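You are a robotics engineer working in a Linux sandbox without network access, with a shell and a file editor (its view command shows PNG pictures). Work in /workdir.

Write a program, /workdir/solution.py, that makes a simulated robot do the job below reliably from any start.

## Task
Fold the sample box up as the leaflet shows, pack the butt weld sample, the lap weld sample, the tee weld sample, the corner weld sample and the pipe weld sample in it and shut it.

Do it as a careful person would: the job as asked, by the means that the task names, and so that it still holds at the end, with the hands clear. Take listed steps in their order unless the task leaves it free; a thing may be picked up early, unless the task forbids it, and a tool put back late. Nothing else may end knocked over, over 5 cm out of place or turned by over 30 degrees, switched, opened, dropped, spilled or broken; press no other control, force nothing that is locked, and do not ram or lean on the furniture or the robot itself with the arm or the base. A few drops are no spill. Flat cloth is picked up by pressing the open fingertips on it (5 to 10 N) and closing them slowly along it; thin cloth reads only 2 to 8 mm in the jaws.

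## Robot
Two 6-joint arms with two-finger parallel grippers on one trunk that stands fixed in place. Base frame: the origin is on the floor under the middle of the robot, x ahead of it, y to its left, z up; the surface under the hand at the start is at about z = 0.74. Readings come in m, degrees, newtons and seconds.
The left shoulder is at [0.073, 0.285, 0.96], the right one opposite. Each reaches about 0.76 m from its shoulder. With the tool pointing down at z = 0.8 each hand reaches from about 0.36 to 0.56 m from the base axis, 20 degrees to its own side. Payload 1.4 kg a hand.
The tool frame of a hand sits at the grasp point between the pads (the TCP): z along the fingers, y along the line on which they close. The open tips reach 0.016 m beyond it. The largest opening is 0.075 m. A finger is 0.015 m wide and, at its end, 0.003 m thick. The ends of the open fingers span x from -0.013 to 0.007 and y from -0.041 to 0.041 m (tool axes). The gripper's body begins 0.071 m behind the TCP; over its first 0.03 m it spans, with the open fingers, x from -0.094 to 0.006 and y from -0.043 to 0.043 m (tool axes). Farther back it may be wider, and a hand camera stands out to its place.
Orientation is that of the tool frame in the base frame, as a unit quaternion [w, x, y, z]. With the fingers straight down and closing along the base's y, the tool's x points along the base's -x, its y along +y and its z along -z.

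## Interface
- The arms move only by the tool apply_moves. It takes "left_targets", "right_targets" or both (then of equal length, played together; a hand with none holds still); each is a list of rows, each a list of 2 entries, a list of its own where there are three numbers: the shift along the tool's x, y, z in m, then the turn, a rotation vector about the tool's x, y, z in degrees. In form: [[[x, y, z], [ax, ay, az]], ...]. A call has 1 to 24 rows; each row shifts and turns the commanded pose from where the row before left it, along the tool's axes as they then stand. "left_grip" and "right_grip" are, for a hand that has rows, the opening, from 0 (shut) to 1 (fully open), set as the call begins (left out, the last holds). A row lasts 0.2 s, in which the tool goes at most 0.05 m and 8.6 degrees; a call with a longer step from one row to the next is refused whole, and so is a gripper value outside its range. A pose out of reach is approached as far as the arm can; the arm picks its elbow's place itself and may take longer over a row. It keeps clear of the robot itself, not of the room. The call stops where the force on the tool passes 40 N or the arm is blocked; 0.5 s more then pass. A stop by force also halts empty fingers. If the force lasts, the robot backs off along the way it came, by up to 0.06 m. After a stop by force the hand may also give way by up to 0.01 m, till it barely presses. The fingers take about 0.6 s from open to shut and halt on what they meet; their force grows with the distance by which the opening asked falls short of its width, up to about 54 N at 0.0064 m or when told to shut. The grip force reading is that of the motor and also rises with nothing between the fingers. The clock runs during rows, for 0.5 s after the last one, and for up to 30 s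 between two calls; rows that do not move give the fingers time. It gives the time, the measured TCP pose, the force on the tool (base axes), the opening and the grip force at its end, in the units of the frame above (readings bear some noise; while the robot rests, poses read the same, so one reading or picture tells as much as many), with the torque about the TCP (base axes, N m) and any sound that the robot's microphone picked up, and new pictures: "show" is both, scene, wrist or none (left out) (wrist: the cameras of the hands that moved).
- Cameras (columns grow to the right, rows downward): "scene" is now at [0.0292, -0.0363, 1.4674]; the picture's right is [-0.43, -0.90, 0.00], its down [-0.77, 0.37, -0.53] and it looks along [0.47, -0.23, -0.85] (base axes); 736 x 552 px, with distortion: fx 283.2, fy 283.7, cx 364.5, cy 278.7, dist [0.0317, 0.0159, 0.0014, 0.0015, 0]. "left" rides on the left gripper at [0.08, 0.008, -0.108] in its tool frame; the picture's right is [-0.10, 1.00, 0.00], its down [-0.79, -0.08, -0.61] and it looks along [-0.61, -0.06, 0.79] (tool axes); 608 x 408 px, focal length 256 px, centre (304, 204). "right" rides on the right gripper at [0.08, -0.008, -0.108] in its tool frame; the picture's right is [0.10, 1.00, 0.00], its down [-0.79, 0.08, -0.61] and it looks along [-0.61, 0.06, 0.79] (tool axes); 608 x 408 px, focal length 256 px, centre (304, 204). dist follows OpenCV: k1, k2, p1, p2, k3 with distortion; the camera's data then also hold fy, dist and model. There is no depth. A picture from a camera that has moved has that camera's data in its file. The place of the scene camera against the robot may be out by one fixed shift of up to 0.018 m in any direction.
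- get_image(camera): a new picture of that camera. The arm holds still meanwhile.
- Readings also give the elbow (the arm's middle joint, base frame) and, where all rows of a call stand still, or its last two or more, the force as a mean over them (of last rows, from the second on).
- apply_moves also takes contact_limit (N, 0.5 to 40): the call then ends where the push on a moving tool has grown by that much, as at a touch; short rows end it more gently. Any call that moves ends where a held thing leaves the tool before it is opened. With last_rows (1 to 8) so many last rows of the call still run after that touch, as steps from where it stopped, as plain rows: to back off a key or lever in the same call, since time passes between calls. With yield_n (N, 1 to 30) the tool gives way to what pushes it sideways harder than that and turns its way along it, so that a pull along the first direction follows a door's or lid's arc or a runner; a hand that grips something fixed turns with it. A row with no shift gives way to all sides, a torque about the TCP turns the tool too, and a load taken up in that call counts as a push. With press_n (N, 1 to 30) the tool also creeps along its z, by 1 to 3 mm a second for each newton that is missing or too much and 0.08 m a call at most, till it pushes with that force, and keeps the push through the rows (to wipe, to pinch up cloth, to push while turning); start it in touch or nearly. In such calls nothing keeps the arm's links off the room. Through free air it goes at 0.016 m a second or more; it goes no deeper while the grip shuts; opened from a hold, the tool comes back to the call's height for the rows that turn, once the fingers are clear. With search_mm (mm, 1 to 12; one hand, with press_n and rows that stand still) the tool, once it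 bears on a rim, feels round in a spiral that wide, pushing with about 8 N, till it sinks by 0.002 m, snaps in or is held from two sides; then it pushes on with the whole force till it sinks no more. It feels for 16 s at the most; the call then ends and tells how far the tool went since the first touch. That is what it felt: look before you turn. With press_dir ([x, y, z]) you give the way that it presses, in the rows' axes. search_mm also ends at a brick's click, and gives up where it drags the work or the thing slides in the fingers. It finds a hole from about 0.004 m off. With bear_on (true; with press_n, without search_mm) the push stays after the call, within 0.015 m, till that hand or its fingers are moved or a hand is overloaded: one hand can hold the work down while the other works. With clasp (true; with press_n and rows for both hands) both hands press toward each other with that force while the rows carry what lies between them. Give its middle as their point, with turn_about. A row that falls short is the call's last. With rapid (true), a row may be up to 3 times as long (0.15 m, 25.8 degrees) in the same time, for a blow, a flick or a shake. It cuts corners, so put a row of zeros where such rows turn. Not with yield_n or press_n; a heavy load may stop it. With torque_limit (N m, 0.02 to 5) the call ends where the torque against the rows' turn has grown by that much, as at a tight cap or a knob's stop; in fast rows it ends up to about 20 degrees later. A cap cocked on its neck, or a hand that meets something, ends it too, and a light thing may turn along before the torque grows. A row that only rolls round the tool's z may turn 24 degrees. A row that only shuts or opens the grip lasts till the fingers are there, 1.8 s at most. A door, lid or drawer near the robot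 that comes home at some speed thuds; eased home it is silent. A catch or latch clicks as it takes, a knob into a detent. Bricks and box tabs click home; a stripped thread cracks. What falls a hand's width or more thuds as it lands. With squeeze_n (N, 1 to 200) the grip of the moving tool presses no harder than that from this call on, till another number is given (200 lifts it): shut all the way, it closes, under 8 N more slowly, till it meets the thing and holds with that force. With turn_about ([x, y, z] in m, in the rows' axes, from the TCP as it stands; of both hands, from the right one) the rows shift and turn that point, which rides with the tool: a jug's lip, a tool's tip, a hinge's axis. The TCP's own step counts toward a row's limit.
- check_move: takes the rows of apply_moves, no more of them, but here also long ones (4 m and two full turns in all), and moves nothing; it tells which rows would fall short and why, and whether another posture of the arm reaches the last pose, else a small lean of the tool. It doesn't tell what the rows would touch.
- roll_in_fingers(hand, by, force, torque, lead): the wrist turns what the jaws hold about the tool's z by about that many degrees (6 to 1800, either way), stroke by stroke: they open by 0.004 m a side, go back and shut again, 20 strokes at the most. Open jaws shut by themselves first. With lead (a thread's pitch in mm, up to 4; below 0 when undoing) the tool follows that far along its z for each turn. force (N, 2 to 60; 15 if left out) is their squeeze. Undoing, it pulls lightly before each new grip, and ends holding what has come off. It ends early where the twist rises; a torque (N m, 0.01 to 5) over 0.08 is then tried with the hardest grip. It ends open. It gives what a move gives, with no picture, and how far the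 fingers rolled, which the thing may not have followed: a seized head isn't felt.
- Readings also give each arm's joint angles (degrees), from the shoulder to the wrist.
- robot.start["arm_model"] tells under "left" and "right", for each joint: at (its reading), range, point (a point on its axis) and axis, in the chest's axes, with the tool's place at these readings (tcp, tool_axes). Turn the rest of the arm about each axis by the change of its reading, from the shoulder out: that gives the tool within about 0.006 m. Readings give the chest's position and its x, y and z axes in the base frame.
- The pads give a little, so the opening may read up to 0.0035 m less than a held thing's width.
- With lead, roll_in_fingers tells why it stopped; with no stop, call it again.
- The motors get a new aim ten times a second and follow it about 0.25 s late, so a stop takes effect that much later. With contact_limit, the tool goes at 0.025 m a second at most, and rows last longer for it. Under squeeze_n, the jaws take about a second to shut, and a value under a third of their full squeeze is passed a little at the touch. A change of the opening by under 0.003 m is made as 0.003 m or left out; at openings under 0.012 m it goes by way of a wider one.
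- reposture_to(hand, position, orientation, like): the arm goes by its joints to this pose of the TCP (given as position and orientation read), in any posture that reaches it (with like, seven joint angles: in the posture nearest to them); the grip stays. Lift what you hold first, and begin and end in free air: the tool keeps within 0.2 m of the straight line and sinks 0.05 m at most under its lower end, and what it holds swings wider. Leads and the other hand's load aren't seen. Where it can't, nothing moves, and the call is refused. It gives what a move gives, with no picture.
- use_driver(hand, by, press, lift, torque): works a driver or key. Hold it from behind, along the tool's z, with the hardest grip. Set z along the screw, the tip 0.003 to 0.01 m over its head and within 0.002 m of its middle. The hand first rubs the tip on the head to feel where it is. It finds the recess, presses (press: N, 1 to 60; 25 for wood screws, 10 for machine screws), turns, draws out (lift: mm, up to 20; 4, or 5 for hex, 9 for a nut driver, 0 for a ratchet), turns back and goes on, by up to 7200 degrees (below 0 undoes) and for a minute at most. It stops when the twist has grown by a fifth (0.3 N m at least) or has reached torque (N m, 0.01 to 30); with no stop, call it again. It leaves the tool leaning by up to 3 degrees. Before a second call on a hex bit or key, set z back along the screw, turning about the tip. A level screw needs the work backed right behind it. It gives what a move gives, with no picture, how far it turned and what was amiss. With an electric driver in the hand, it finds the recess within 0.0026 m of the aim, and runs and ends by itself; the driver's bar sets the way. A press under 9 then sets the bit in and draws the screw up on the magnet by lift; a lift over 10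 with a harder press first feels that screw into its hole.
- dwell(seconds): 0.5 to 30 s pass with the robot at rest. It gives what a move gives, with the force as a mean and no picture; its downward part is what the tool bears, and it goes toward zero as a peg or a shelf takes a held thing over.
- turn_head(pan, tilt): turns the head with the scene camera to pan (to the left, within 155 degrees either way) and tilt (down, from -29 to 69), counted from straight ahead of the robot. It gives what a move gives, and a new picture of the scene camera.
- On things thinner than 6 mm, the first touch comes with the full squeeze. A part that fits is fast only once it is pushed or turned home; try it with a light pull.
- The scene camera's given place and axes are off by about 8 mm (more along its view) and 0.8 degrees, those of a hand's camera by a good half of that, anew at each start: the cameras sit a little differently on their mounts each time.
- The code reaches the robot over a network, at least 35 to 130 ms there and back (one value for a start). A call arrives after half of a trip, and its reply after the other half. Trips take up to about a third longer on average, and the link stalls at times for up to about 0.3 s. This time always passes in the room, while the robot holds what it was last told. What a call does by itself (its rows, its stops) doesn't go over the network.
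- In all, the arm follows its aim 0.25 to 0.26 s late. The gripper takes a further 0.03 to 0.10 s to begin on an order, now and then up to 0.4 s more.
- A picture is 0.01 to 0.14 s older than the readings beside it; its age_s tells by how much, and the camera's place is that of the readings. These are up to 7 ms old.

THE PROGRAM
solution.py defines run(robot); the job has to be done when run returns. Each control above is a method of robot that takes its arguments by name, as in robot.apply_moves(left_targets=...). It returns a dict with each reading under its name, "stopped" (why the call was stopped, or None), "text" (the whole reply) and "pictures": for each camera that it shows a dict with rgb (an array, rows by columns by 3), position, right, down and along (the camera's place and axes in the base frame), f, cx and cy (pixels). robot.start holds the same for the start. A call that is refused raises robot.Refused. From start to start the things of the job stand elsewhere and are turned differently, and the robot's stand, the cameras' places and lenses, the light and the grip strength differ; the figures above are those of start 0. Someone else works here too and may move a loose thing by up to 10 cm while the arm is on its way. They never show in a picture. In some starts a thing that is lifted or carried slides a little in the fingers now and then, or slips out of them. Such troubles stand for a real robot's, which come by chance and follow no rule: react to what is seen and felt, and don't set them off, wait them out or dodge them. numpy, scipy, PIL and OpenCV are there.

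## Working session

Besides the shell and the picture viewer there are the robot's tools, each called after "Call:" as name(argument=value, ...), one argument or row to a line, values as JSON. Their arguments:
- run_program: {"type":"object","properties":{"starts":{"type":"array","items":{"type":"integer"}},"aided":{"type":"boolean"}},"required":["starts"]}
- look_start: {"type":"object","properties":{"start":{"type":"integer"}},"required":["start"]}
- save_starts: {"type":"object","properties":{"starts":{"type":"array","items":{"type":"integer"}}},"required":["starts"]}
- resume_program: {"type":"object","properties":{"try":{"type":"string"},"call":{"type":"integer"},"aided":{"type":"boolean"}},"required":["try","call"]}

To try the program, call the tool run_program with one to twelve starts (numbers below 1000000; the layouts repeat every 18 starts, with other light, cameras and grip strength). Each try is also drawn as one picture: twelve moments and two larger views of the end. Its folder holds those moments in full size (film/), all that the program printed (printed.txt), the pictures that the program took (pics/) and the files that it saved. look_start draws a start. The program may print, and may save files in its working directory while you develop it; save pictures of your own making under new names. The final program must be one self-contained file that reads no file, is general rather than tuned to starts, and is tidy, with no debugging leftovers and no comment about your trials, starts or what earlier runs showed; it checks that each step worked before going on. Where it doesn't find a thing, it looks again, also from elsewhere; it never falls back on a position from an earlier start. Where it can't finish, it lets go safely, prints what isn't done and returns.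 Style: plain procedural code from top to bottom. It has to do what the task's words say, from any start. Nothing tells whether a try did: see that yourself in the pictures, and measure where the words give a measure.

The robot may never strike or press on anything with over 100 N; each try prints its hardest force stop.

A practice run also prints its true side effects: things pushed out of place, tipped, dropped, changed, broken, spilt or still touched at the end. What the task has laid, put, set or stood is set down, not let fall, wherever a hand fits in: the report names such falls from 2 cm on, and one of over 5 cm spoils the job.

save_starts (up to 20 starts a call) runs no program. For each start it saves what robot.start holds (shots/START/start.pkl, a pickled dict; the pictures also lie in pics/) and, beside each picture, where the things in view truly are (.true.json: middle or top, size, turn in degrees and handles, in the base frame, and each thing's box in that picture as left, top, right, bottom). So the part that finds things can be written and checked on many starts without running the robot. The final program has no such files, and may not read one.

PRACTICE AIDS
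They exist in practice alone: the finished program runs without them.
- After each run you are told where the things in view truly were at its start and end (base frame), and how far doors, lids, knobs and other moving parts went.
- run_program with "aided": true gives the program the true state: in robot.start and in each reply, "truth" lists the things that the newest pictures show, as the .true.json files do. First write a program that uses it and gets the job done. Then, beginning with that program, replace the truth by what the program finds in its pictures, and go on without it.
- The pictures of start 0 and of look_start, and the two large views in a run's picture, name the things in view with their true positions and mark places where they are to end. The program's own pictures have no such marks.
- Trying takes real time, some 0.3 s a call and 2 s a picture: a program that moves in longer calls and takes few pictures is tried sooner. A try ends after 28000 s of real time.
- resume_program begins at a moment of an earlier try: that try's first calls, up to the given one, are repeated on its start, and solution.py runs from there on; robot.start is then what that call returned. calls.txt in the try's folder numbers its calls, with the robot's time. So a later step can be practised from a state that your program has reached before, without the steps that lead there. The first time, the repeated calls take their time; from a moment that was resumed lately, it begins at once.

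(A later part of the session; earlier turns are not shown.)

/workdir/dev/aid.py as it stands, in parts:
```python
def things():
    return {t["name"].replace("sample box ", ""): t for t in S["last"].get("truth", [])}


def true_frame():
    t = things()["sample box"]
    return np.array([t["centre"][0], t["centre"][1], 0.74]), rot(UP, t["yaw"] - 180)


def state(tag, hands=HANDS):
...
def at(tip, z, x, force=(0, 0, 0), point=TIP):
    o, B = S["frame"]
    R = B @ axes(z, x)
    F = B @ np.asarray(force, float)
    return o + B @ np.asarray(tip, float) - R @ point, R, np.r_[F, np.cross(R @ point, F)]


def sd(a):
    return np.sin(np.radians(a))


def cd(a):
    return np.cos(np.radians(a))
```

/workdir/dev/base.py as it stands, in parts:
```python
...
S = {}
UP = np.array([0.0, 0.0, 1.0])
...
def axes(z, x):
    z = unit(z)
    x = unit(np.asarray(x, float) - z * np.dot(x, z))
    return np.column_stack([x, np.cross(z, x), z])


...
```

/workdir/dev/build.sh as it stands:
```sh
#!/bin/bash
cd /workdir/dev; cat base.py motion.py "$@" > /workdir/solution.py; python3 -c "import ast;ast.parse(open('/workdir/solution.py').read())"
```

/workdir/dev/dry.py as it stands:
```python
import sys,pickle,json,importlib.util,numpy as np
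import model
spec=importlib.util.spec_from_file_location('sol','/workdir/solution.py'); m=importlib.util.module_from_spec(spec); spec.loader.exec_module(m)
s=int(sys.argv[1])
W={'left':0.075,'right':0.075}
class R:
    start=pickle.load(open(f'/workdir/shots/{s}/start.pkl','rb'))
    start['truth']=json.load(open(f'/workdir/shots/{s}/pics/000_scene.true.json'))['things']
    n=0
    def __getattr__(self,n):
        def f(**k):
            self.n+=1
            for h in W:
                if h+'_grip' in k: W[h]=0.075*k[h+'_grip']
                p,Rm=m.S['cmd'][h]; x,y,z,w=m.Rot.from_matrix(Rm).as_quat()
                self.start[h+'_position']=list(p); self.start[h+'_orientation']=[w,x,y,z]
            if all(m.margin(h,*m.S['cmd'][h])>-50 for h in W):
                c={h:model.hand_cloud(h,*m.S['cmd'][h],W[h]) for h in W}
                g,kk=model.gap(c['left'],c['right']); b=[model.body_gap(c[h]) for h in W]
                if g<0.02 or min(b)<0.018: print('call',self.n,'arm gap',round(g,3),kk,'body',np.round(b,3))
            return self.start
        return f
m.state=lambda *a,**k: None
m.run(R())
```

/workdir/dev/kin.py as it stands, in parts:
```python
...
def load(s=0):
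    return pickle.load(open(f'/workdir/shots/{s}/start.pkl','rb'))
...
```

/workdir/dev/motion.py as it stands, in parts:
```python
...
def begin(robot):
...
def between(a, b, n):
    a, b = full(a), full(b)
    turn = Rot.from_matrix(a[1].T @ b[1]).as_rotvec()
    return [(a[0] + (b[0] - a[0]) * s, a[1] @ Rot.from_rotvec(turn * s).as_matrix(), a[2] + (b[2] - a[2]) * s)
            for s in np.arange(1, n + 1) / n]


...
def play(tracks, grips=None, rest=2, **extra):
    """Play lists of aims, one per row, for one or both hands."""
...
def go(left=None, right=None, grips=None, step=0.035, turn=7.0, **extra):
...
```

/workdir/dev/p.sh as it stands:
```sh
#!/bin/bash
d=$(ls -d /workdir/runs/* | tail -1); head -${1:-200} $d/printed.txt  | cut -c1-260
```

View /workdir/v/a.png

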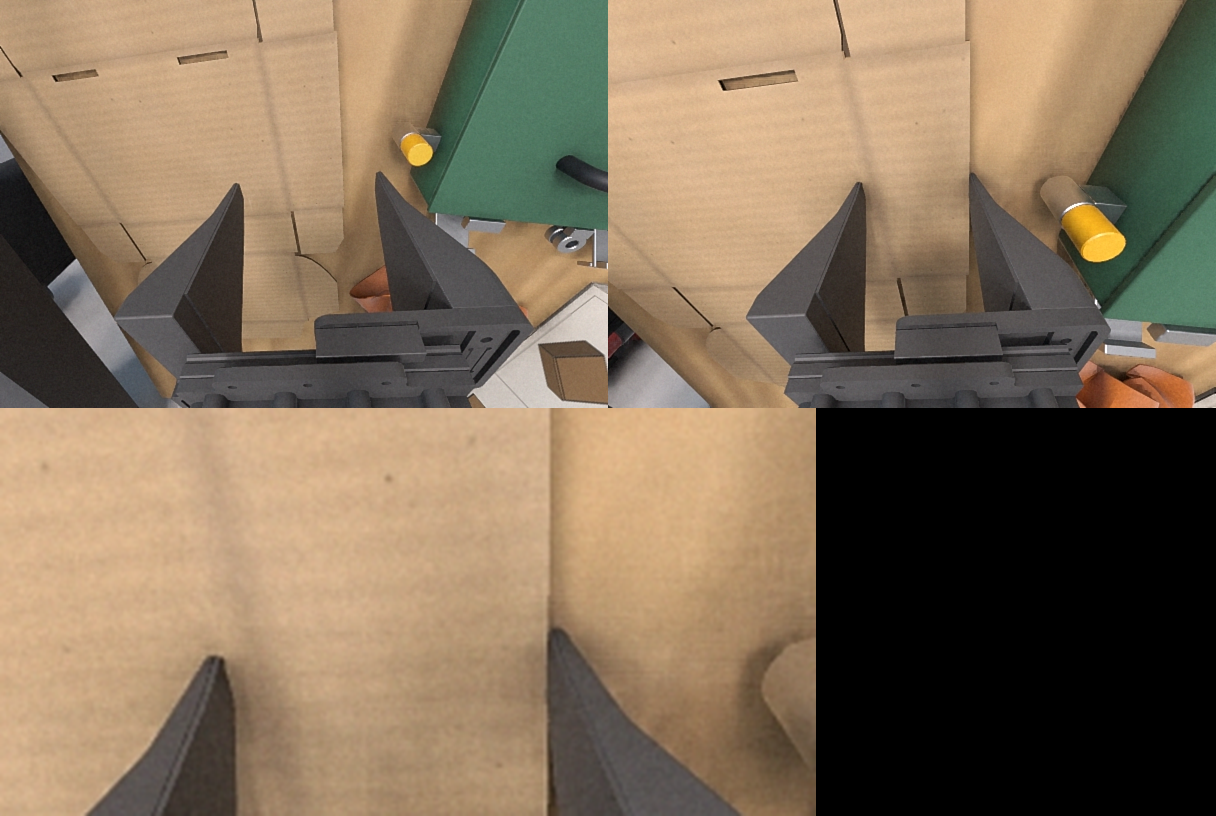

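```bash
cd /workdir/dev && cat > e5.py <<'E'

def run(robot):
    begin(robot)
    S['frame']=true_frame()
    H=0.0914; L=0.0535; d=0.016
    X=[0,1,0]
    def P(phi,w,F=0,z=0.0026):
        Z=[sd(phi),0,-cd(phi)]
        R=axes(Z,X); sgn=-np.sign(R[0,1])   # inner finger side
        return at([H-d,0,z],Z,X,[0,0,-F],np.array([-0.002,sgn*(w/2+0.001),0.016]))
    go(left=P(-3,0.075,z=0.08), right=at([0.0,-0.4,0.2],[0,0,-1],[-1,0,0]),grips={'left':1},show='scene')
    for sq,F,top in ((7,14,30),(14,22,30),(22,28,30)):
        print('----',sq,F,top)
        go(left=[P(-3,0.075,z=0.008),P(-3,0.075,4),P(-3,0.075,F)],step=0.02)
        w0=d+L-0.004
        play({'left':between(S['aim']['left'],P(-3,w0,F),5)},grips={'left':0},squeeze_n=sq,rest=3,show='scene'); state('closed',['left']); print(S['last']['left_finger_force'])
        def Q(th,F):
            phi=np.degrees(np.arctan2(L*sd(th),d+L*cd(th)))-3; w=np.hypot(L*sd(th),d+L*cd(th))-0.004
            return P(phi,w,F)
        go(left=[Q(t,F) for t in np.arange(6,top+1,6)],turn=8,show='both'); state(top,['left'])
        if things()['left side']['now']>15:
            go(left=[Q(t,F) for t in np.arange(top,61,6)],turn=8,show='both'); state(60,['left'])
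        go(left=Q(top,3),grips={'left':1},rest=3)
        go(left=P(-3,0.075,0,z=0.08),show='scene'); state('away',[])
        if things()['left side']['now']>5: break
        S['frame']=true_frame()
E
./build.sh aid.py e5.py && python3 dry.py 7
```

```text
---- 7 14 30
0.1
---- 14 22 30
0.1
---- 22 28 30
0.1
```

Call:
run_program(
  starts=[7],
  aided=true,
)

```text
start 7: the program ran to its end; ended at 26 s after 11 calls; force stops 0; side effects: none; picture: runs/016_start7/film.png
truly, at the start (base frame, m): sample box middle [0.303, 0.183, 0.741], turned -168.0 degrees; butt weld sample middle [0.345, -0.37, 0.748], turned -83.0 degrees; sample box inside top [0.303, 0.182, 0.743], turned -168.0 degrees; lap weld sample middle [0.507, -0.355, 0.758], turned 0.0 degrees; tee weld sample middle [0.548, -0.153, 0.752], turned -82.0 degrees; corner weld sample middle [0.468, -0.18, 0.752], turned -24.0 degrees; pipe weld sample middle [0.685, -0.207, 0.752], turned -168.0 degrees; sample box right back ear middle [0.208, 0.061, 0.741], turned to 0.0 degrees (shut 90.0, open 0.0); sample box back wall middle [0.324, 0.085, 0.741], turned to -0.0 degrees (shut 90.0, open 0.0); sample box right lid wing middle [0.239, -0.034, 0.741], turned to 0.0 degrees (shut 90.0, open 0.0); sample box lid middle [0.343, -0.009, 0.741], turned to 0.0 degrees (shut 90.0, open 0.0); sample box right side middle [0.187, 0.159, 0.741], turned to 0.0 degrees (shut 90.0, open 0.0); sample box lid flap middle [0.362, -0.098, 0.741], turned to 0.0 degrees (shut 90.0, open 0.0); sample box left back ear middle [0.439, 0.11, 0.741], turned to 0.0 degrees (shut 90.0, open 0.0); sample box left lid wing middle [0.449, 0.01, 0.741], turned to 0.0 degrees (shut 90.0, open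 0.0); sample box left side middle [0.418, 0.208, 0.741], turned to -0.0 degrees (shut 90.0, open 0.0)
truly, at the end (base frame, m): sample box middle [0.29, 0.176, 0.741], turned -167.0 degrees; butt weld sample middle [0.345, -0.37, 0.748], turned -83.0 degrees; sample box inside top [0.29, 0.174, 0.743], turned -167.0 degrees; lap weld sample middle [0.507, -0.355, 0.758], turned 0.0 degrees; tee weld sample middle [0.548, -0.153, 0.752], turned -82.0 degrees; corner weld sample middle [0.468, -0.18, 0.752], turned -24.0 degrees; pipe weld sample middle [0.685, -0.207, 0.752], turned -168.0 degrees; sample box left side middle [0.404, 0.203, 0.745], turned to 8.1 degrees (shut 90.0, open 0.0); locking pin middle [0.488, 0.225, 0.769], turned 0.0 degrees; sample box left front ear middle [0.381, 0.301, 0.745], turned to 0.3 degrees (shut 90.0, open 0.0); sample box left back ear middle [0.427, 0.106, 0.745], turned to 0.2 degrees (shut 90.0, open 0.0); near case catch middle [0.55, 0.147, 0.77], turned to 50.0 degrees (shut 0.0, open 50.0); sample box front wall middle [0.266, 0.274, 0.742], turned to 0.0 degrees (shut 90.0, open 0.0); sample box back wall middle [0.313, 0.078, 0.741], turned to 0.0 degrees (shut 90.0, open 0.0); sample box wall top middle [0.259, 0.303, 0.742], turned to -0.0 degrees (shut 90.0, open 0.0); sample box inner wall middle [0.253, 0.332, 0.742], turned to -0.0 degrees (shut 90.0, open 0.0)
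truly, parts that move: sample box right back ear turns from 90 (shut) to 0 (open) degrees: 0 at the start, 0 to 0 on the way, 0 at the end; sample box back wall turns from 90 (shut) to 0 (open) degrees: -0 at the start, -0 to 0.1 on the way, 0 at the end; sample box right lid wing turns from 90 (shut) to 0 (open) degrees: 0 at the start, 0 to 0 on the way, 0 at the end; sample box lid turns from 90 (shut) to 0 (open) degrees: 0 at the start, 0 to 0 on the way, 0 at the end; sample box right side turns from 90 (shut) to 0 (open) degrees: 0 at the start, 0 to 0 on the way, 0 at the end; sample box lid flap turns from 90 (shut) to 0 (open) degrees: 0 at the start, 0 to 0 on the way, 0 at the end; sample box left back ear turns from 90 (shut) to 0 (open) degrees: 0 at the start, 0 to 0.2 on the way, 0.2 at the end; sample box left lid wing turns from 90 (shut) to 0 (open) degrees: 0 at the start, 0 to 0 on the way, 0 at the end
---- 7 14 30
[closed] t=8.3 box=[-1.  0.  1.] yaw=-168 tilt=0 | ls=2
      l tip=[113.8   1.3  -0.9] aim=[109.   2.   1.] rot=[-0.3 -1.3 -0.3] F=[ 0.4 -0.3  8.9] w=0.051 m=48
5.0
[30] t=10.4 box=[-2. -1.  1.] yaw=-168 tilt=0 |
      l tip=[103.3   0.5   5.2] aim=[106.   2.  14.] rot=[-0.9  0.6  0. ] F=[ 2.7 -0.9  6.5] w=0.0295 m=50
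[away] t=14.1 box=[-14.  -3.   1.] yaw=-167 tilt=0 |
---- 14 22 30
[closed] t=19.6 box=[3. 0. 1.] yaw=-167 tilt=0 | ls=1
      l tip=[109.4   4.2  -2.3] aim=[109.   2.   1.] rot=[ 1.2 -0.9 -0.4] F=[ 1.9 -0.6 17.8] w=0.0668 m=50
10.5
[30] t=21.8 box=[2. 1. 1.] yaw=-167 tilt=0 | ls=8
      l tip=[103.1   3.    7.8] aim=[106.   2.  14.] rot=[-0.8  0.2  0.1] F=[ 2.7 -0.6 14. ] w=0.0505 m=48
[away] t=26.1 box=[-0. -1.  1.] yaw=-167 tilt=0 | ls=8
```

```bash
cd /workdir; python3 - <<'E'
import json,glob
for s in range(18):
    T={}
    for f in glob.glob(f'shots/{s}/pics/*.true.json'):
        for t in json.load(open(f))['things']: T[t['name']]=t
    b=T['sample box']
    print(s,b['centre'][:2],round((b['yaw']-180+180)%360-180),' '.join(f"{n.split()[0]}{tuple(round(x*100) for x in t['centre'][:2])}" for n,t in T.items() if not n.startswith('sample box')))
    if s==1:
        for n,t in T.items():
            if 'handles' in t: print('    ',n,t['handles'])
E
```

```text
0 [0.34, -0.038] -25 butt(72, -48) lap(33, -57) tee(30, -45) corner(61, -42) pipe(53, -52)
1 [0.29, 0.193] -10 butt(60, -32) lap(34, -25) tee(57, -23) corner(27, -31) pipe(48, -15) locking(49, 22)
     sample box left lid wing [[0.375, -0.038, 0.741]]
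     sample box left back ear [[0.374, 0.053, 0.741]]
     sample box lid flap [[0.237, -0.104, 0.741]]
2 [0.318, 0.052] -11 butt(43, -42) lap(66, -43) tee(75, -48) corner(44, -55) pipe(39, -35)
3 [0.342, 0.131] -2 butt(52, -15) lap(40, -38) tee(64, -30) corner(60, -38) pipe(44, -12)
4 [0.278, 0.084] -15 butt(45, -24) lap(62, -31) tee(29, -43) corner(34, -35) pipe(60, -49)
5 [0.352, 0.164] -1 butt(64, -23) lap(55, -16) tee(33, -22) corner(39, -38) pipe(68, -31)
6 [0.333, 0.149] -20 butt(41, -19) lap(41, -36) tee(52, -23) corner(63, -18) pipe(66, -33)
7 [0.303, 0.183] 12 butt(34, -37) lap(51, -36) tee(55, -15) corner(47, -18) pipe(68, -21)
8 [0.301, 0.113] 28 butt(45, -38) lap(66, -42) tee(45, -25) corner(64, -24) pipe(54, -44)
9 [0.332, 0.153] -2 butt(49, -20) lap(46, -31) tee(31, -21) corner(58, -26) pipe(29, -29)
10 [0.32, -0.027] -7 butt(62, -31) lap(50, -29) tee(46, -43) corner(56, -42) pipe(44, -49)
11 [0.315, 0.141] -7 butt(41, -18) lap(28, -18) tee(33, -30) corner(65, -23) pipe(66, -32)
12 [0.331, 0.124] -1 butt(46, -15) lap(62, -25) tee(53, -31) corner(34, -20) pipe(50, -41)
13 [0.356, 0.071] 10 butt(47, -18) lap(32, -25) tee(39, -35) corner(51, -43) pipe(61, -31)
14 [0.357, 0.145] 15 butt(29, -29) lap(29, -19) tee(67, -29) corner(36, -19) pipe(53, -29)
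15 [0.307, 0.11] 4 butt(31, -40) lap(50, -37) tee(60, -19) corner(48, -18) pipe(36, -23)
16 [0.29, 0.104] 2 butt(50, -14) lap(27, -22) tee(56, -36) corner(39, -31) pipe(35, -18)
17 [0.338, 0.202] -13 butt(45, -40) lap(46, -20) tee(73, -30) corner(33, -21) pipe(63, -20)
```

View /workdir/v/m0.png

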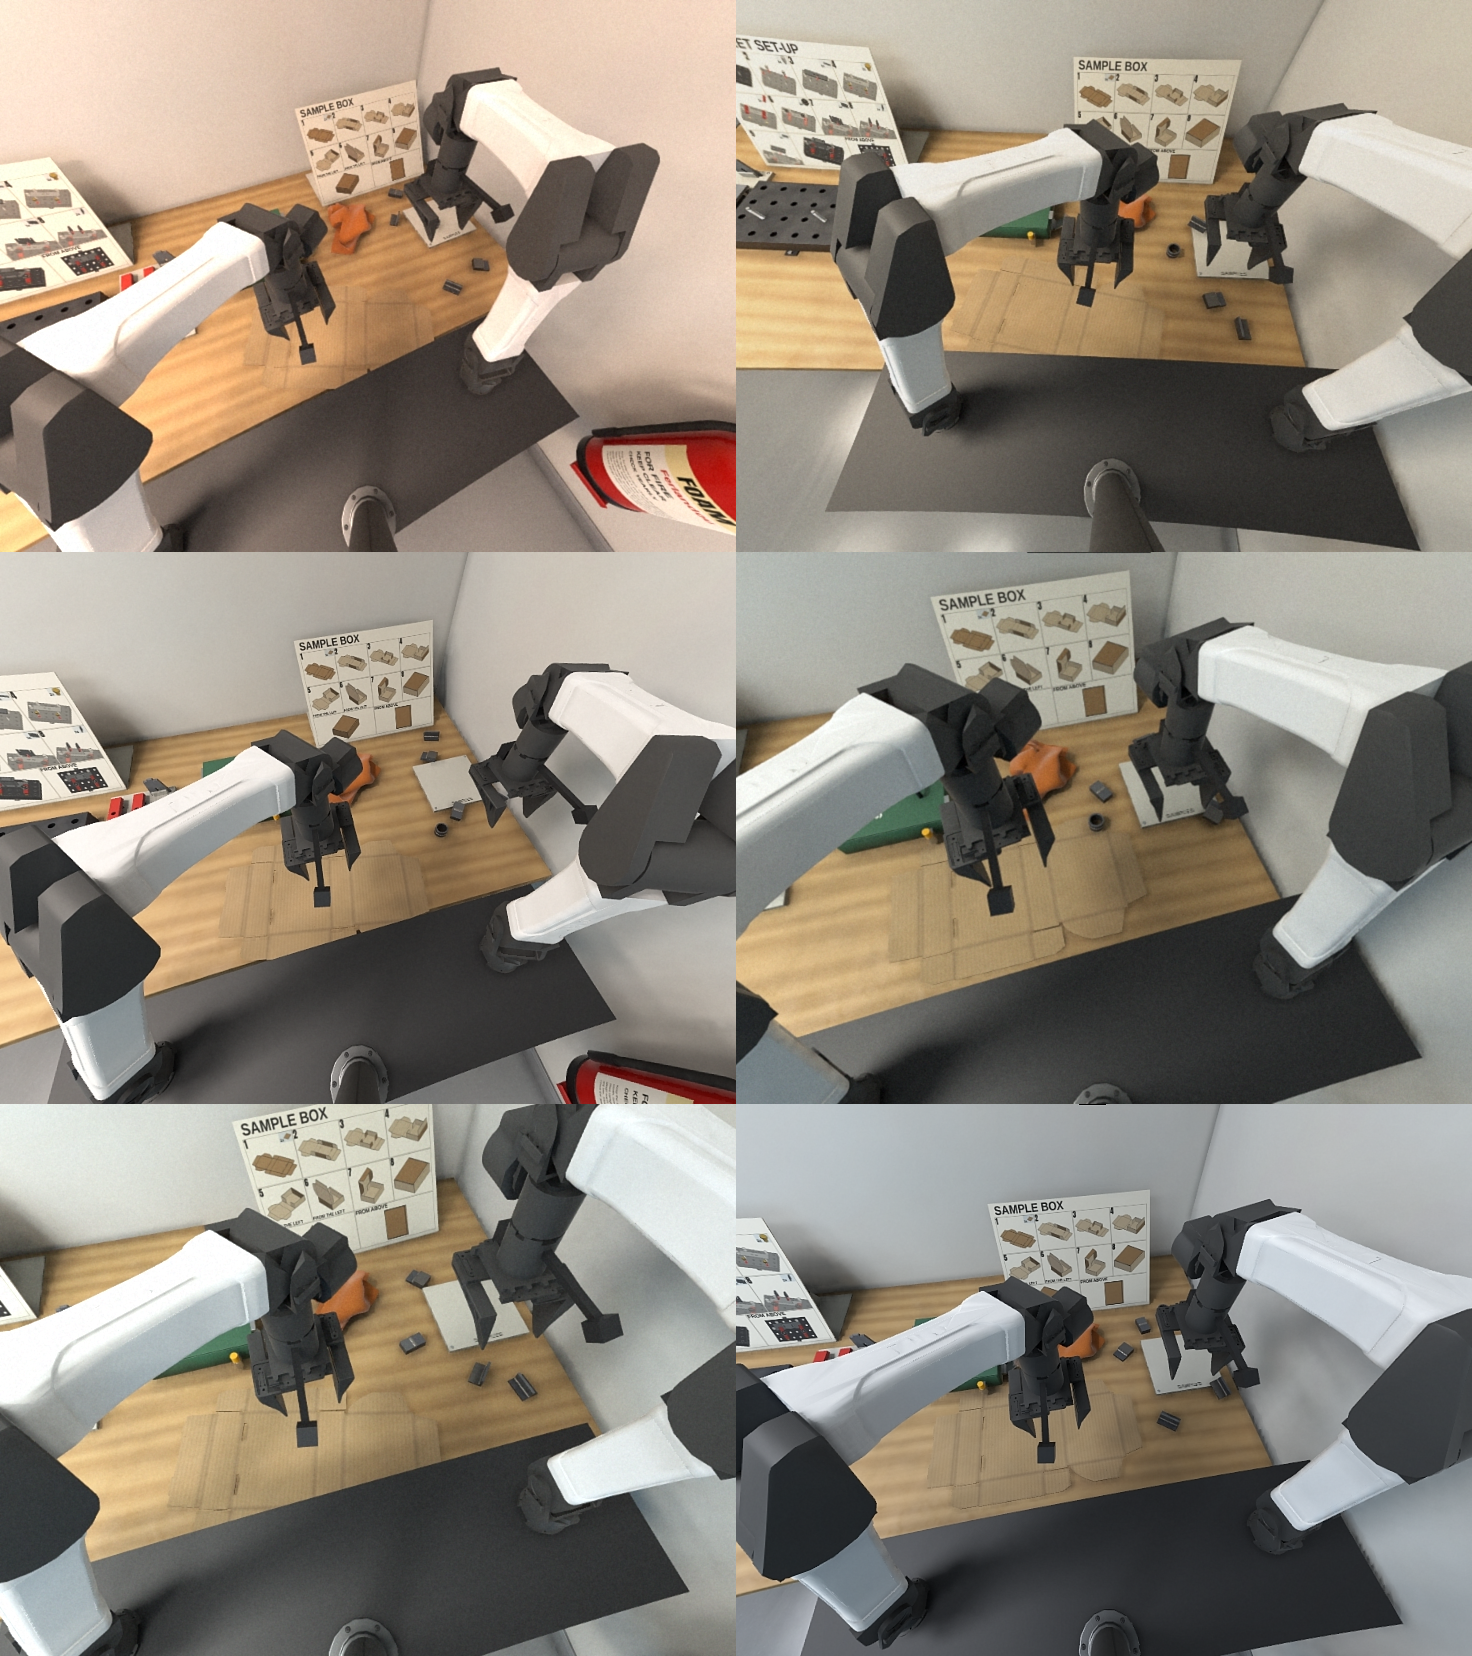

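```bash
cd /workdir/dev && cat > e5.py <<'E'

def look(names):
    S['last']=r=S['robot'].get_image(camera='scene')
    T=things()
    return [T.get(n,{}).get('now') for n in names]

def jaw(hinge,out,X,d,phi,w,F=0,z=0.0026,Fo=0):
    out=np.array(out,float)
    Z=out*sd(phi)-UP*cd(phi)
    R=axes(Z,X); sgn=-np.sign(R[:,1]@out)
    p,R,W=at(np.array(hinge)-out*d+UP*z,Z,X,[0,0,-F],np.array([-0.002,sgn*(w/2+0.001),0.016]))
    f=np.array([0,0,-Fo])
    return p,R,W+np.r_[f,np.cross(R@np.array([-0.002,-sgn*w/2,0.016]),f)]

def fold1(hand,name,hinge,out,X,L,d,sq,F,top,per,th0=0):
    P=lambda *a,**k: jaw(hinge,out,X,d,*a,**k)
    print('----',name,sq,F,top,per)
    G=lambda pose,**k: go(**{hand:pose},**k)
    G(P(-4,0.075,z=0.06),grips={hand:1})
    G([P(-4,0.075,z=0.008),P(-4,0.075,3,Fo=2),P(-4,0.075,F,Fo=2)],step=0.02)
    w0=d+L*cd(th0)-0.001
    play({hand:between(S['aim'][hand],P(-4,w0,F,Fo=1),3)},grips={hand:0},squeeze_n=sq,rest=3); state('closed',[hand]); print(S['last'][hand+'_finger_force'])
    a0=np.degrees(np.arctan2(L*sd(th0),d+L*cd(th0)))
    def Q(th,F):
        phi=np.degrees(np.arctan2(L*sd(th),d+L*cd(th)))-a0-4; w=np.hypot(L*sd(th),d+L*cd(th))-0.001
        return P(phi,w,F)
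    play({hand:[Q(t,F) for t in np.arange(th0+per,top+1,per)]},rest=0,show='both'); state(top,[hand])
    G(Q(top,3),grips={hand:1},rest=1)
    p,R,_=S['aim'][hand]
    G([(p+UP*0.03+S['frame'][1]@out*0.01,R),P(-3,0.075,0,z=0.12)],show='both'); state('away',[])
    S['frame']=true_frame()
    return things().get(name,{}).get('now',0)

def run(robot):
    begin(robot)
    S['frame']=true_frame()
    robot.turn_head(pan=0,tilt=65)
    go(left=at([0.0,0.0,0.15],[0,0,-1],[-1,0,0]), right=at([0.0,-0.45,0.2],[0,0,-1],[-1,0,0]),grips={'left':1},show='scene')
    a=fold1('left','left side',[0.0914,0,0],[1,0,0],[0,1,0],0.0535,0.015,10,22,30,10)
    a=fold1('left','left side',[0.0914,0,0],[1,0,0],[0,1,0],0.0535,0.015,10,22,70 if a>3 else 30,10,a)
    a=fold1('left','inner wall',[0,0.134,0],[0,1,0],[-1,0,0],0.05,0.018,10,22,30,10)
    go(left=at([0.0,0.2,0.2],[0,0,-1],[-1,0,0]))
    a=fold1('right','lid flap',[0,-0.265,0],[0,-1,0],[-1,0,0],0.04,0.025,10,22,39,13)
    a=fold1('right','left lid wing',[0.087,-0.19,0],[1,0,0],[0,-1,0],0.04,0.025,7,22,39,13)
E
./build.sh aid.py e5.py && python3 dry.py 9 | grep -v '^0'
```

```text
---- left side 10 22 30 10
---- left side 10 22 30 10
---- inner wall 10 22 30 10
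---- lid flap 10 22 39 13
---- left lid wing 7 22 39 13
```

Call:
run_program(
  starts=[9],
  aided=true,
)

```text
start 9: the program ran to its end; ended at 72 s after 33 calls; force stops 1, the hardest at 40 N; side effects: none; picture: runs/017_start9/film.png
truly, at the start (base frame, m): sample box middle [0.332, 0.153, 0.741], turned 178.0 degrees; butt weld sample middle [0.486, -0.196, 0.754], turned 4.0 degrees; sample box inside top [0.331, 0.151, 0.743], turned 178.0 degrees; lap weld sample middle [0.457, -0.309, 0.758], turned 74.0 degrees; tee weld sample middle [0.312, -0.214, 0.752], turned -38.0 degrees; corner weld sample middle [0.583, -0.265, 0.762], turned -3.0 degrees; pipe weld sample middle [0.293, -0.288, 0.752], turned 67.0 degrees; sample box lid flap middle [0.319, -0.134, 0.741], turned to 0.0 degrees (shut 90.0, open 0.0); sample box right back ear middle [0.209, 0.058, 0.741], turned to 0.0 degrees (shut 90.0, open 0.0); sample box back wall middle [0.327, 0.052, 0.741], turned to -0.0 degrees (shut 90.0, open 0.0); sample box right lid wing middle [0.216, -0.042, 0.741], turned to 0.0 degrees (shut 90.0, open 0.0); sample box right side middle [0.214, 0.158, 0.741], turned to -0.0 degrees (shut 90.0, open 0.0); sample box lid middle [0.323, -0.043, 0.741], turned to 0.0 degrees (shut 90.0, open 0.0); sample box left back ear middle [0.445, 0.048, 0.741], turned to 0.0 degrees (shut 90.0, open 0.0); sample box left lid wing middle [0.43, -0.051, 0.741], turned to 0.0 degrees (shut 90.0, open 0.0); sample box right front ear middle [0.218, 0.258, 0.741], turned to -0.0 degrees (shut 90.0, open 0.0)
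truly, at the end (base frame, m): sample box middle [0.326, 0.153, 0.742], turned 177.0 degrees; butt weld sample middle [0.486, -0.196, 0.754], turned 4.0 degrees; sample box inside top [0.326, 0.152, 0.743], turned 177.0 degrees; tee weld sample middle [0.312, -0.214, 0.752], turned -38.0 degrees; corner weld sample middle [0.583, -0.265, 0.762], turned -3.0 degrees; pipe weld sample middle [0.293, -0.288, 0.752], turned 67.0 degrees; sample box left lid wing middle [0.424, -0.051, 0.742], turned to 0.2 degrees (shut 90.0, open 0.0); sample box left back ear middle [0.437, 0.048, 0.753], turned to 0.0 degrees (shut 90.0, open 0.0); sample box lid middle [0.317, -0.043, 0.741], turned to 0.0 degrees (shut 90.0, open 0.0); sample box back wall middle [0.321, 0.053, 0.742], turned to -0.0 degrees (shut 90.0, open 0.0); sample box lid flap middle [0.313, -0.134, 0.742], turned to 0.8 degrees (shut 90.0, open 0.0); sample box inner wall middle [0.333, 0.313, 0.742], turned to -0.9 degrees (shut 90.0, open 0.0); sample box left side middle [0.441, 0.148, 0.753], turned to 25.9 degrees (shut 90.0, open 0.0); sample box wall top middle [0.332, 0.284, 0.742], turned to 1.0 degrees (shut 90.0, open 0.0); spatter cloth middle [0.61, -0.022, 0.759], its own corners [[0.65, 0.037, 0.741], [0.671, -0.108, 0.741], [0.665, -0.053, 0.776], [0.528, 0.082, 0.741]], 29% lying open; sample box front wall middle [0.33, 0.254, 0.742], turned to -0.0 degrees (shut 90.0, open 0.0)
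truly, parts that move: sample box lid flap turns from 90 (shut) to 0 (open) degrees: 0 at the start, 0 to 0.8 on the way, 0.8 at the end; sample box right back ear turns from 90 (shut) to 0 (open) degrees: 0 at the start, 0 to 0.1 on the way, 0.1 at the end; sample box back wall turns from 90 (shut) to 0 (open) degrees: -0 at the start, -0.1 to 0.1 on the way, -0 at the end; sample box right lid wing turns from 90 (shut) to 0 (open) degrees: 0 at the start, 0 to 0.2 on the way, 0.2 at the end; sample box right side turns from 90 (shut) to 0 (open) degrees: -0 at the start, -0 to -0 on the way, 0 at the end; sample box lid turns from 90 (shut) to 0 (open) degrees: 0 at the start, 0 to 0.1 on the way, 0 at the end; sample box left back ear turns from 90 (shut) to 0 (open) degrees: 0 at the start, 0 to 0.1 on the way, 0 at the end; sample box left lid wing turns from 90 (shut) to 0 (open) degrees: 0 at the start, -0.6 to 0.2 on the way, 0.2 at the end
[1. 0. 1.] yaw=177 tilt=0 |
      l tip=[114.1   3.6   0.4] aim=[111.   2.   0.] rot=[ 0.7 -1.5 -0.2] F=[ 1.9 -0.5 21.7] w=0.0598 m=39
9.6
[30] t=13.3 box=[1. 0. 1.] yaw=177 tilt=0 | ls=26
      l tip=[109.2   3.8  11.9] aim=[108.   2.  14.] rot=[-0.3 -0.6 -0.4] F=[ 1.7  0.1 18.3] w=0.0571 m=56
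[away] t=17.3 box=[-1. -1.  1.] yaw=178 tilt=0 | ls=7
---- left side 10 22 70 10
[closed] t=23.5 box=[1. 0. 1.] yaw=178 tilt=0 | ls=7
      l tip=[113.3   2.5   0.6] aim=[111.   2.   0.] rot=[ 0.5 -1.3 -0.2] F=[ 0.4 -0.3 21.1] w=0.0605 m=39
12.8
[70] t=25.6 box=[-4. -1.  1.] yaw=178 tilt=0 | ls=55
      l tip=[98.2  5.3 18.2] aim=[99.  2. 24.] rot=[0.5 0.1 0. ] F=[ 3.7  0.2 17.7] w=0.0486 m=37
[away] t=30.5 box=[-7. -2.  1.] yaw=178 tilt=0 | ls=26
---- inner wall 10 22 30 10
[closed] t=38.9 box=[-0.  4.  1.] yaw=178 tilt=0 | ls=26
      l tip=[-11.1 158.    0.4] aim=[ -2. 150.   0.] rot=[ 2.9  1.4 -0.1] F=[ 0.5  0.5 19.7] w=0.0629 m=51
11.6
[30] t=40.2 box=[-0.  3.  1.] yaw=178 tilt=0 | iw=12  ls=26  wt=13
      l tip=[ -9.5 154.3  12.9] aim=[ -2. 148.  13.] rot=[ 0.8  1.8 -0.3] F=[-0.6  2.  21.3] w=0.0619 m=53
[away] t=44.2 box=[0. 0. 2.] yaw=178 tilt=0 | iw=-1  ls=26  wt=1
---- lid flap 10 22 39 13
!! stopped in row 6 (right hand): the force on the tool passed its limit at 40 N (the readings are from after the stop); the commanded pose is now the measured one []
[closed] t=51.6 box=[ 0. -2.  2.] yaw=178 tilt=0 | iw=-1  wt=1 || stops so far: 1, the hardest at 40 N
      r tip=[ -13.  -290.8   -0.9] aim=[  -2. -273.    0.] rot=[-4.8  1.2  0.1] F=[-0.1 -1.1 29.6] w=0.0575 m=57
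6.2
[39] t=53.4 box=[ 0. -2.  2.] yaw=178 tilt=0 | iw=-1  lf=1  wt=1 || stops so far: 1, the hardest at 40 N
      r tip=[  -8.6 -275.5   13.3] aim=[  -2. -269.   13.] rot=[-1.8  1.6  0.9] F=[-0.6 -0.7 22.9] w=0.0326 m=36
[away] t=57.4 box=[1. 3. 2.] yaw=177 tilt=0 | iw=-1  lf=1  wt=1 || stops so far: 1, the hardest at 40 N
---- left lid wing 7 22 39 13
[closed] t=66.3 box=[0. 0. 2.] yaw=177 tilt=0 | iw=-1  ls=26  lf=1 || stops so far: 1, the hardest at 40 N
      r tip=[  96.9 -195.6    4.4] aim=[  95. -192.    0.] rot=[-2.5 -2.1  0.7] F=[-2.6 -0.2 22.2] w=0.0646 m=33
6.9
[39] t=68.1 box=[1. 0. 2.] yaw=178 tilt=0 | iw=-1  ls=26  lf=1 || stops so far: 1, the hardest at 40 N
      r tip=[  84.3 -194.6   10.3] aim=[  91. -192.   13.] rot=[-0.6  0.9  0.4] F=[-0.5 -0.  19. ] w=0.0408 m=63
[away] t=72.1 box=[1. 0. 2.] yaw=177 tilt=0 | iw=-1  ls=26  lf=1  wt=1 || stops so far: 1, the hardest at 40 N
```

```bash
cd /workdir/dev; ./p.sh 30
```

```text
---- left side 10 22 30 10
[closed] t=11.6 box=[1. 0. 1.] yaw=177 tilt=0 |
      l tip=[114.1   3.6   0.4] aim=[111.   2.   0.] rot=[ 0.7 -1.5 -0.2] F=[ 1.9 -0.5 21.7] w=0.0598 m=39
9.6
[30] t=13.3 box=[1. 0. 1.] yaw=177 tilt=0 | ls=26
      l tip=[109.2   3.8  11.9] aim=[108.   2.  14.] rot=[-0.3 -0.6 -0.4] F=[ 1.7  0.1 18.3] w=0.0571 m=56
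[away] t=17.3 box=[-1. -1.  1.] yaw=178 tilt=0 | ls=7
---- left side 10 22 70 10
[closed] t=23.5 box=[1. 0. 1.] yaw=178 tilt=0 | ls=7
      l tip=[113.3   2.5   0.6] aim=[111.   2.   0.] rot=[ 0.5 -1.3 -0.2] F=[ 0.4 -0.3 21.1] w=0.0605 m=39
12.8
[70] t=25.6 box=[-4. -1.  1.] yaw=178 tilt=0 | ls=55
      l tip=[98.2  5.3 18.2] aim=[99.  2. 24.] rot=[0.5 0.1 0. ] F=[ 3.7  0.2 17.7] w=0.0486 m=37
[away] t=30.5 box=[-7. -2.  1.] yaw=178 tilt=0 | ls=26
---- inner wall 10 22 30 10
[closed] t=38.9 box=[-0.  4.  1.] yaw=178 tilt=0 | ls=26
      l tip=[-11.1 158.    0.4] aim=[ -2. 150.   0.] rot=[ 2.9  1.4 -0.1] F=[ 0.5  0.5 19.7] w=0.0629 m=51
11.6
[30] t=40.2 box=[-0.  3.  1.] yaw=178 tilt=0 | iw=12  ls=26  wt=13
      l tip=[ -9.5 154.3  12.9] aim=[ -2. 148.  13.] rot=[ 0.8  1.8 -0.3] F=[-0.6  2.  21.3] w=0.0619 m=53
[away] t=44.2 box=[0. 0. 2.] yaw=178 tilt=0 | iw=-1  ls=26  wt=1
---- lid flap 10 22 39 13
!! stopped in row 6 (right hand): the force on the tool passed its limit at 40 N (the readings are from after the stop); the commanded pose is now the measured one []
[closed] t=51.6 box=[ 0. -2.  2.] yaw=178 tilt=0 | iw=-1  wt=1 || stops so far: 1, the hardest at 40 N
      r tip=[ -13.  -290.8   -0.9] aim=[  -2. -273.    0.] rot=[-4.8  1.2  0.1] F=[-0.1 -1.1 29.6] w=0.0575 m=57
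6.2
[39] t=53.4 box=[ 0. -2.  2.] yaw=178 tilt=0 | iw=-1  lf=1  wt=1 || stops so far: 1, the hardest at 40 N
      r tip=[  -8.6 -275.5   13.3] aim=[  -2. -269.   13.] rot=[-1.8  1.6  0.9] F=[-0.6 -0.7 22.9] w=0.0326 m=36
[away] t=57.4 box=[1. 3. 2.] yaw=177 tilt=0 | iw=-1  lf=1  wt=1 || stops so far: 1, the hardest at 40 N
---- left lid wing 7 22 39 13
```

```bash
cd /workdir/dev && python3 - <<'E'
s=open('e5.py').read()
a=s.index("def run(")
s=s[:a].replace("def fold1(hand,name,hinge,out,X,L,d,sq,F,top,per,th0=0):","def fold1(hand,name,hinge,out,X,L,d,sq,F,top,per,th0=0,hold=0):")
s=s.replace("    G(Q(top,3),grips={hand:1},rest=1)","    if hold: S['robot'].dwell(seconds=hold); print('held',look([name]))\n    G(Q(top,3),grips={hand:1},rest=1)")
s=s.replace("; state('closed',[hand]); print(S['last'][hand+'_finger_force'])","").replace("    print('----',name,sq,F,top,per)\n","").replace("state(top,[hand])","state(top,[])")
open('f1.py','w').write(s)
E
cat > e6.py <<'E'
def run(robot):
    begin(robot)
    S['frame']=true_frame()
    robot.turn_head(pan=0,tilt=65)
    go(left=at([0.0,0.0,0.15],[0,0,-1],[-1,0,0]), right=at([0.0,-0.45,0.2],[0,0,-1],[-1,0,0]),grips={'left':1},show='scene')
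    A=('left','left side',[0.0914,0,0],[1,0,0],[0,1,0],0.0535)
    a=fold1(*A,0.015,10,22,30,10)
    a=fold1(*A,0.015,10,22,70,10,a,hold=10)
    robot.dwell(seconds=10); print('later',look(['left side']))
    a=fold1(*A,0.018,10,22,100,10,a)
    def P(th,r=0.012):
        Z=[-cd(th),0,-sd(th)]
        return at(np.array([0.0914,0,0.0013])-r*np.array(Z),Z,[0,1,0])
    for top,hold in ((90,0),(90,10),(110,0),(125,0),(125,10),(140,0)):
        a=things()['left side']['now']; a=max(a,65)
        go(left=P(a,0.07),grips={'left':0.7})
        go(left=P(a),step=0.02)
        go(left=P(a),grips={'left':0},squeeze_n=25,rest=4)
        go(left=[P(t) for t in np.linspace(a,top,5)],show='both'); state(top,['left'] if top==140 else [])
        if hold: robot.dwell(seconds=hold); print('held',look(['left side']))
        go(left=P(top),grips={'left':0.3},rest=1)
        go(left=[P(top-15,0.02),P(top-30,0.07)],show='both'); state('away',[])
        S['frame']=true_frame()
    robot.dwell(seconds=30); print('later',look(['left side']))
E
./build.sh aid.py f1.py e6.py
```

```text
(no output)
```

Call:
run_program(
  starts=[9],
  aided=true,
)

```text
start 9: the program crashed; ended at 65 s after 24 calls; force stops 0; side effects: none; picture: runs/018_start9/film.png
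truly, at the start (base frame, m): sample box middle [0.332, 0.153, 0.741], turned 178.0 degrees; butt weld sample middle [0.486, -0.196, 0.754], turned 4.0 degrees; sample box inside top [0.331, 0.151, 0.743], turned 178.0 degrees; lap weld sample middle [0.457, -0.309, 0.758], turned 74.0 degrees; tee weld sample middle [0.312, -0.214, 0.752], turned -38.0 degrees; corner weld sample middle [0.583, -0.265, 0.762], turned -3.0 degrees; pipe weld sample middle [0.293, -0.288, 0.752], turned 67.0 degrees; sample box lid flap middle [0.319, -0.134, 0.741], turned to 0.0 degrees (shut 90.0, open 0.0); sample box right back ear middle [0.209, 0.058, 0.741], turned to 0.0 degrees (shut 90.0, open 0.0); sample box back wall middle [0.327, 0.052, 0.741], turned to -0.0 degrees (shut 90.0, open 0.0); sample box right lid wing middle [0.216, -0.042, 0.741], turned to 0.0 degrees (shut 90.0, open 0.0); sample box right side middle [0.214, 0.158, 0.741], turned to -0.0 degrees (shut 90.0, open 0.0); sample box lid middle [0.323, -0.043, 0.741], turned to 0.0 degrees (shut 90.0, open 0.0); sample box left back ear middle [0.445, 0.048, 0.741], turned to 0.0 degrees (shut 90.0, open 0.0); sample box left lid wing middle [0.43, -0.051, 0.741], turned to 0.0 degrees (shut 90.0, open 0.0); sample box right front ear middle [0.218, 0.258, 0.741], turned to -0.0 degrees (shut 90.0, open 0.0)
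truly, at the end (base frame, m): sample box middle [0.326, 0.149, 0.741], turned 177.0 degrees; butt weld sample middle [0.486, -0.196, 0.754], turned 4.0 degrees; sample box inside top [0.326, 0.147, 0.743], turned 177.0 degrees; lap weld sample middle [0.457, -0.309, 0.758], turned 74.0 degrees; tee weld sample middle [0.312, -0.214, 0.752], turned -38.0 degrees; corner weld sample middle [0.583, -0.265, 0.762], turned -3.0 degrees; pipe weld sample middle [0.293, -0.288, 0.752], turned 67.0 degrees; sample box left side middle [0.43, 0.144, 0.765], turned to 63.8 degrees (shut 90.0, open 0.0); locking pin middle [0.488, 0.225, 0.769], turned 0.0 degrees; sample box left front ear middle [0.434, 0.244, 0.765], turned to -0.1 degrees (shut 90.0, open 0.0); sample box left back ear middle [0.425, 0.044, 0.765], turned to 0.0 degrees (shut 90.0, open 0.0); near case catch middle [0.55, 0.147, 0.77], turned to 50.0 degrees (shut 0.0, open 50.0); sample box front wall middle [0.331, 0.25, 0.742], turned to 0.1 degrees (shut 90.0, open 0.0); sample box back wall middle [0.322, 0.048, 0.742], turned to 0.0 degrees (shut 90.0, open 0.0); sample box wall top middle [0.333, 0.28, 0.742], turned to -0.0 degrees (shut 90.0, open 0.0); sample box inner wall middle [0.334, 0.309, 0.742], turned to -0.0 degrees (shut 90.0, open 0.0)
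truly, parts that move: sample box lid flap turns from 90 (shut) to 0 (open) degrees: 0 at the start, 0 to 0 on the way, 0 at the end; sample box right back ear turns from 90 (shut) to 0 (open) degrees: 0 at the start, 0 to 0 on the way, 0 at the end; sample box back wall turns from 90 (shut) to 0 (open) degrees: -0 at the start, -0 to 0.2 on the way, 0 at the end; sample box right lid wing turns from 90 (shut) to 0 (open) degrees: 0 at the start, 0 to 0 on the way, 0 at the end; sample box right side turns from 90 (shut) to 0 (open) degrees: -0 at the start, -0 to -0 on the way, -0 at the end; sample box lid turns from 90 (shut) to 0 (open) degrees: 0 at the start, 0 to 0 on the way, 0 at the end; sample box left back ear turns from 90 (shut) to 0 (open) degrees: 0 at the start, 0 to 0.2 on the way, 0 at the end; sample box left lid wing turns from 90 (shut) to 0 (open) degrees: 0 at the start, 0 to 0 on the way, 0 at the end
[30] t=13.3 box=[1. 0. 1.] yaw=177 tilt=0 | ls=26
[away] t=17.3 box=[ 0. -1.  1.] yaw=177 tilt=0 | ls=7
[70] t=25.2 box=[0. 0. 1.] yaw=177 tilt=0 | ls=60
held [55.3]
[away] t=40.7 box=[-7. -1.  1.] yaw=178 tilt=0 | ls=28
later [27.9]
[100] t=60.0 box=[2. 0. 1.] yaw=177 tilt=0 | ls=129
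[away] t=65.2 box=[ 1. -2.  1.] yaw=177 tilt=0 | ls=64
Traceback (most recent call last):
  File "solution.py", line 298, in run
    go(left=P(a,0.07),grips={'left':0.7})
    ~~^^^^^^^^^^^^^^^^^^^^^^^^^^^^^^^^^^^
  File "solution.py", line 199, in go
    return play(tracks, grips, **extra)
  File "solution.py", line 155, in play
    to = {h: command_for(h, *t[min(k, len(t) - 1)]) for h, t in tracks.items()}
             ~~~~~~~~~~~^^^^^^^^^^^^^^^^^^^^^^^^^^^
  File "solution.py", line 143, in command_for
    J = chain(hand, q)[2]
        ~~~~~^^^^^^^^^
  File "solution.py", line 88, in chain
    steps = [([0, 0, 0], UP, q[0]), ([0.02, 0, 0], [0, 1, 0], q[1]), ([0, 0, 0.264], [0, 1, 0], q[2] - 90),
                             ~^^^
TypeError: 'NoneType' object is not subscriptable
```

```bash
cd /workdir/dev && cat > e6.py <<'E'
def run(robot):
    begin(robot)
    S['frame']=true_frame()
    robot.turn_head(pan=0,tilt=65)
    go(left=at([0.0,0.0,0.15],[0,0,-1],[-1,0,0]), right=at([0.0,-0.45,0.2],[0,0,-1],[-1,0,0]),grips={'left':1},show='scene')
    A=('left','left side',[0.0914,0,0],[1,0,0],[0,1,0],0.0535)
    a=fold1(*A,0.015,10,22,30,10)
    a=fold1(*A,0.015,10,22,70,10,a)
    a=fold1(*A,0.018,10,22,70,10,a)
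    ZL=[0,-sd(20),-cd(20)]; ZR=[0,sd(40),-cd(40)]
    go(left=at([0.13,0.05,0.08],ZL,[0,1,0]),right=at([-0.02,-0.055,0.05],ZR,[-1,0,0]),grips={'left':0,'right':0})
    go(right=[at([-0.02,-0.055,0.004],ZR,[-1,0,0]),at([-0.02,-0.055,0.002],ZR,[-1,0,0],[0,0,-15])],step=0.015,show='both'); state('hold',['right'])
    def P(th,r=0.033,F=0):
        n=np.array([sd(th),0,-cd(th)])
        return at(np.array([0.0914+r*cd(th),0.05,0.0013+r*sd(th)])+0.004*n,ZL,[0,1,0],-F*n)
    for top,F in ((90,3),(110,3),(130,3),(150,3),(170,3),(178,10)):
        go(left=[at([0.145,0.05,0.08],ZL,[0,1,0]),at([0.145,0.05,0.025],ZL,[0,1,0])])
        go(left=[P(t,F=F if t==top else 3) for t in np.linspace(80,top,6)],show='both',rest=4); state(top,['left'])
        go(left=[P(t) for t in np.linspace(top,80,4)]+[at([0.135,0.05,0.03],ZL,[0,1,0]),at([0.135,0.05,0.08],ZL,[0,1,0])],show='both'); state('away',[])
    robot.dwell(seconds=30); print('later',look(['left side']))
E
./build.sh aid.py f1.py e6.py; python3 dry.py 9
```

```text
later [None]
```

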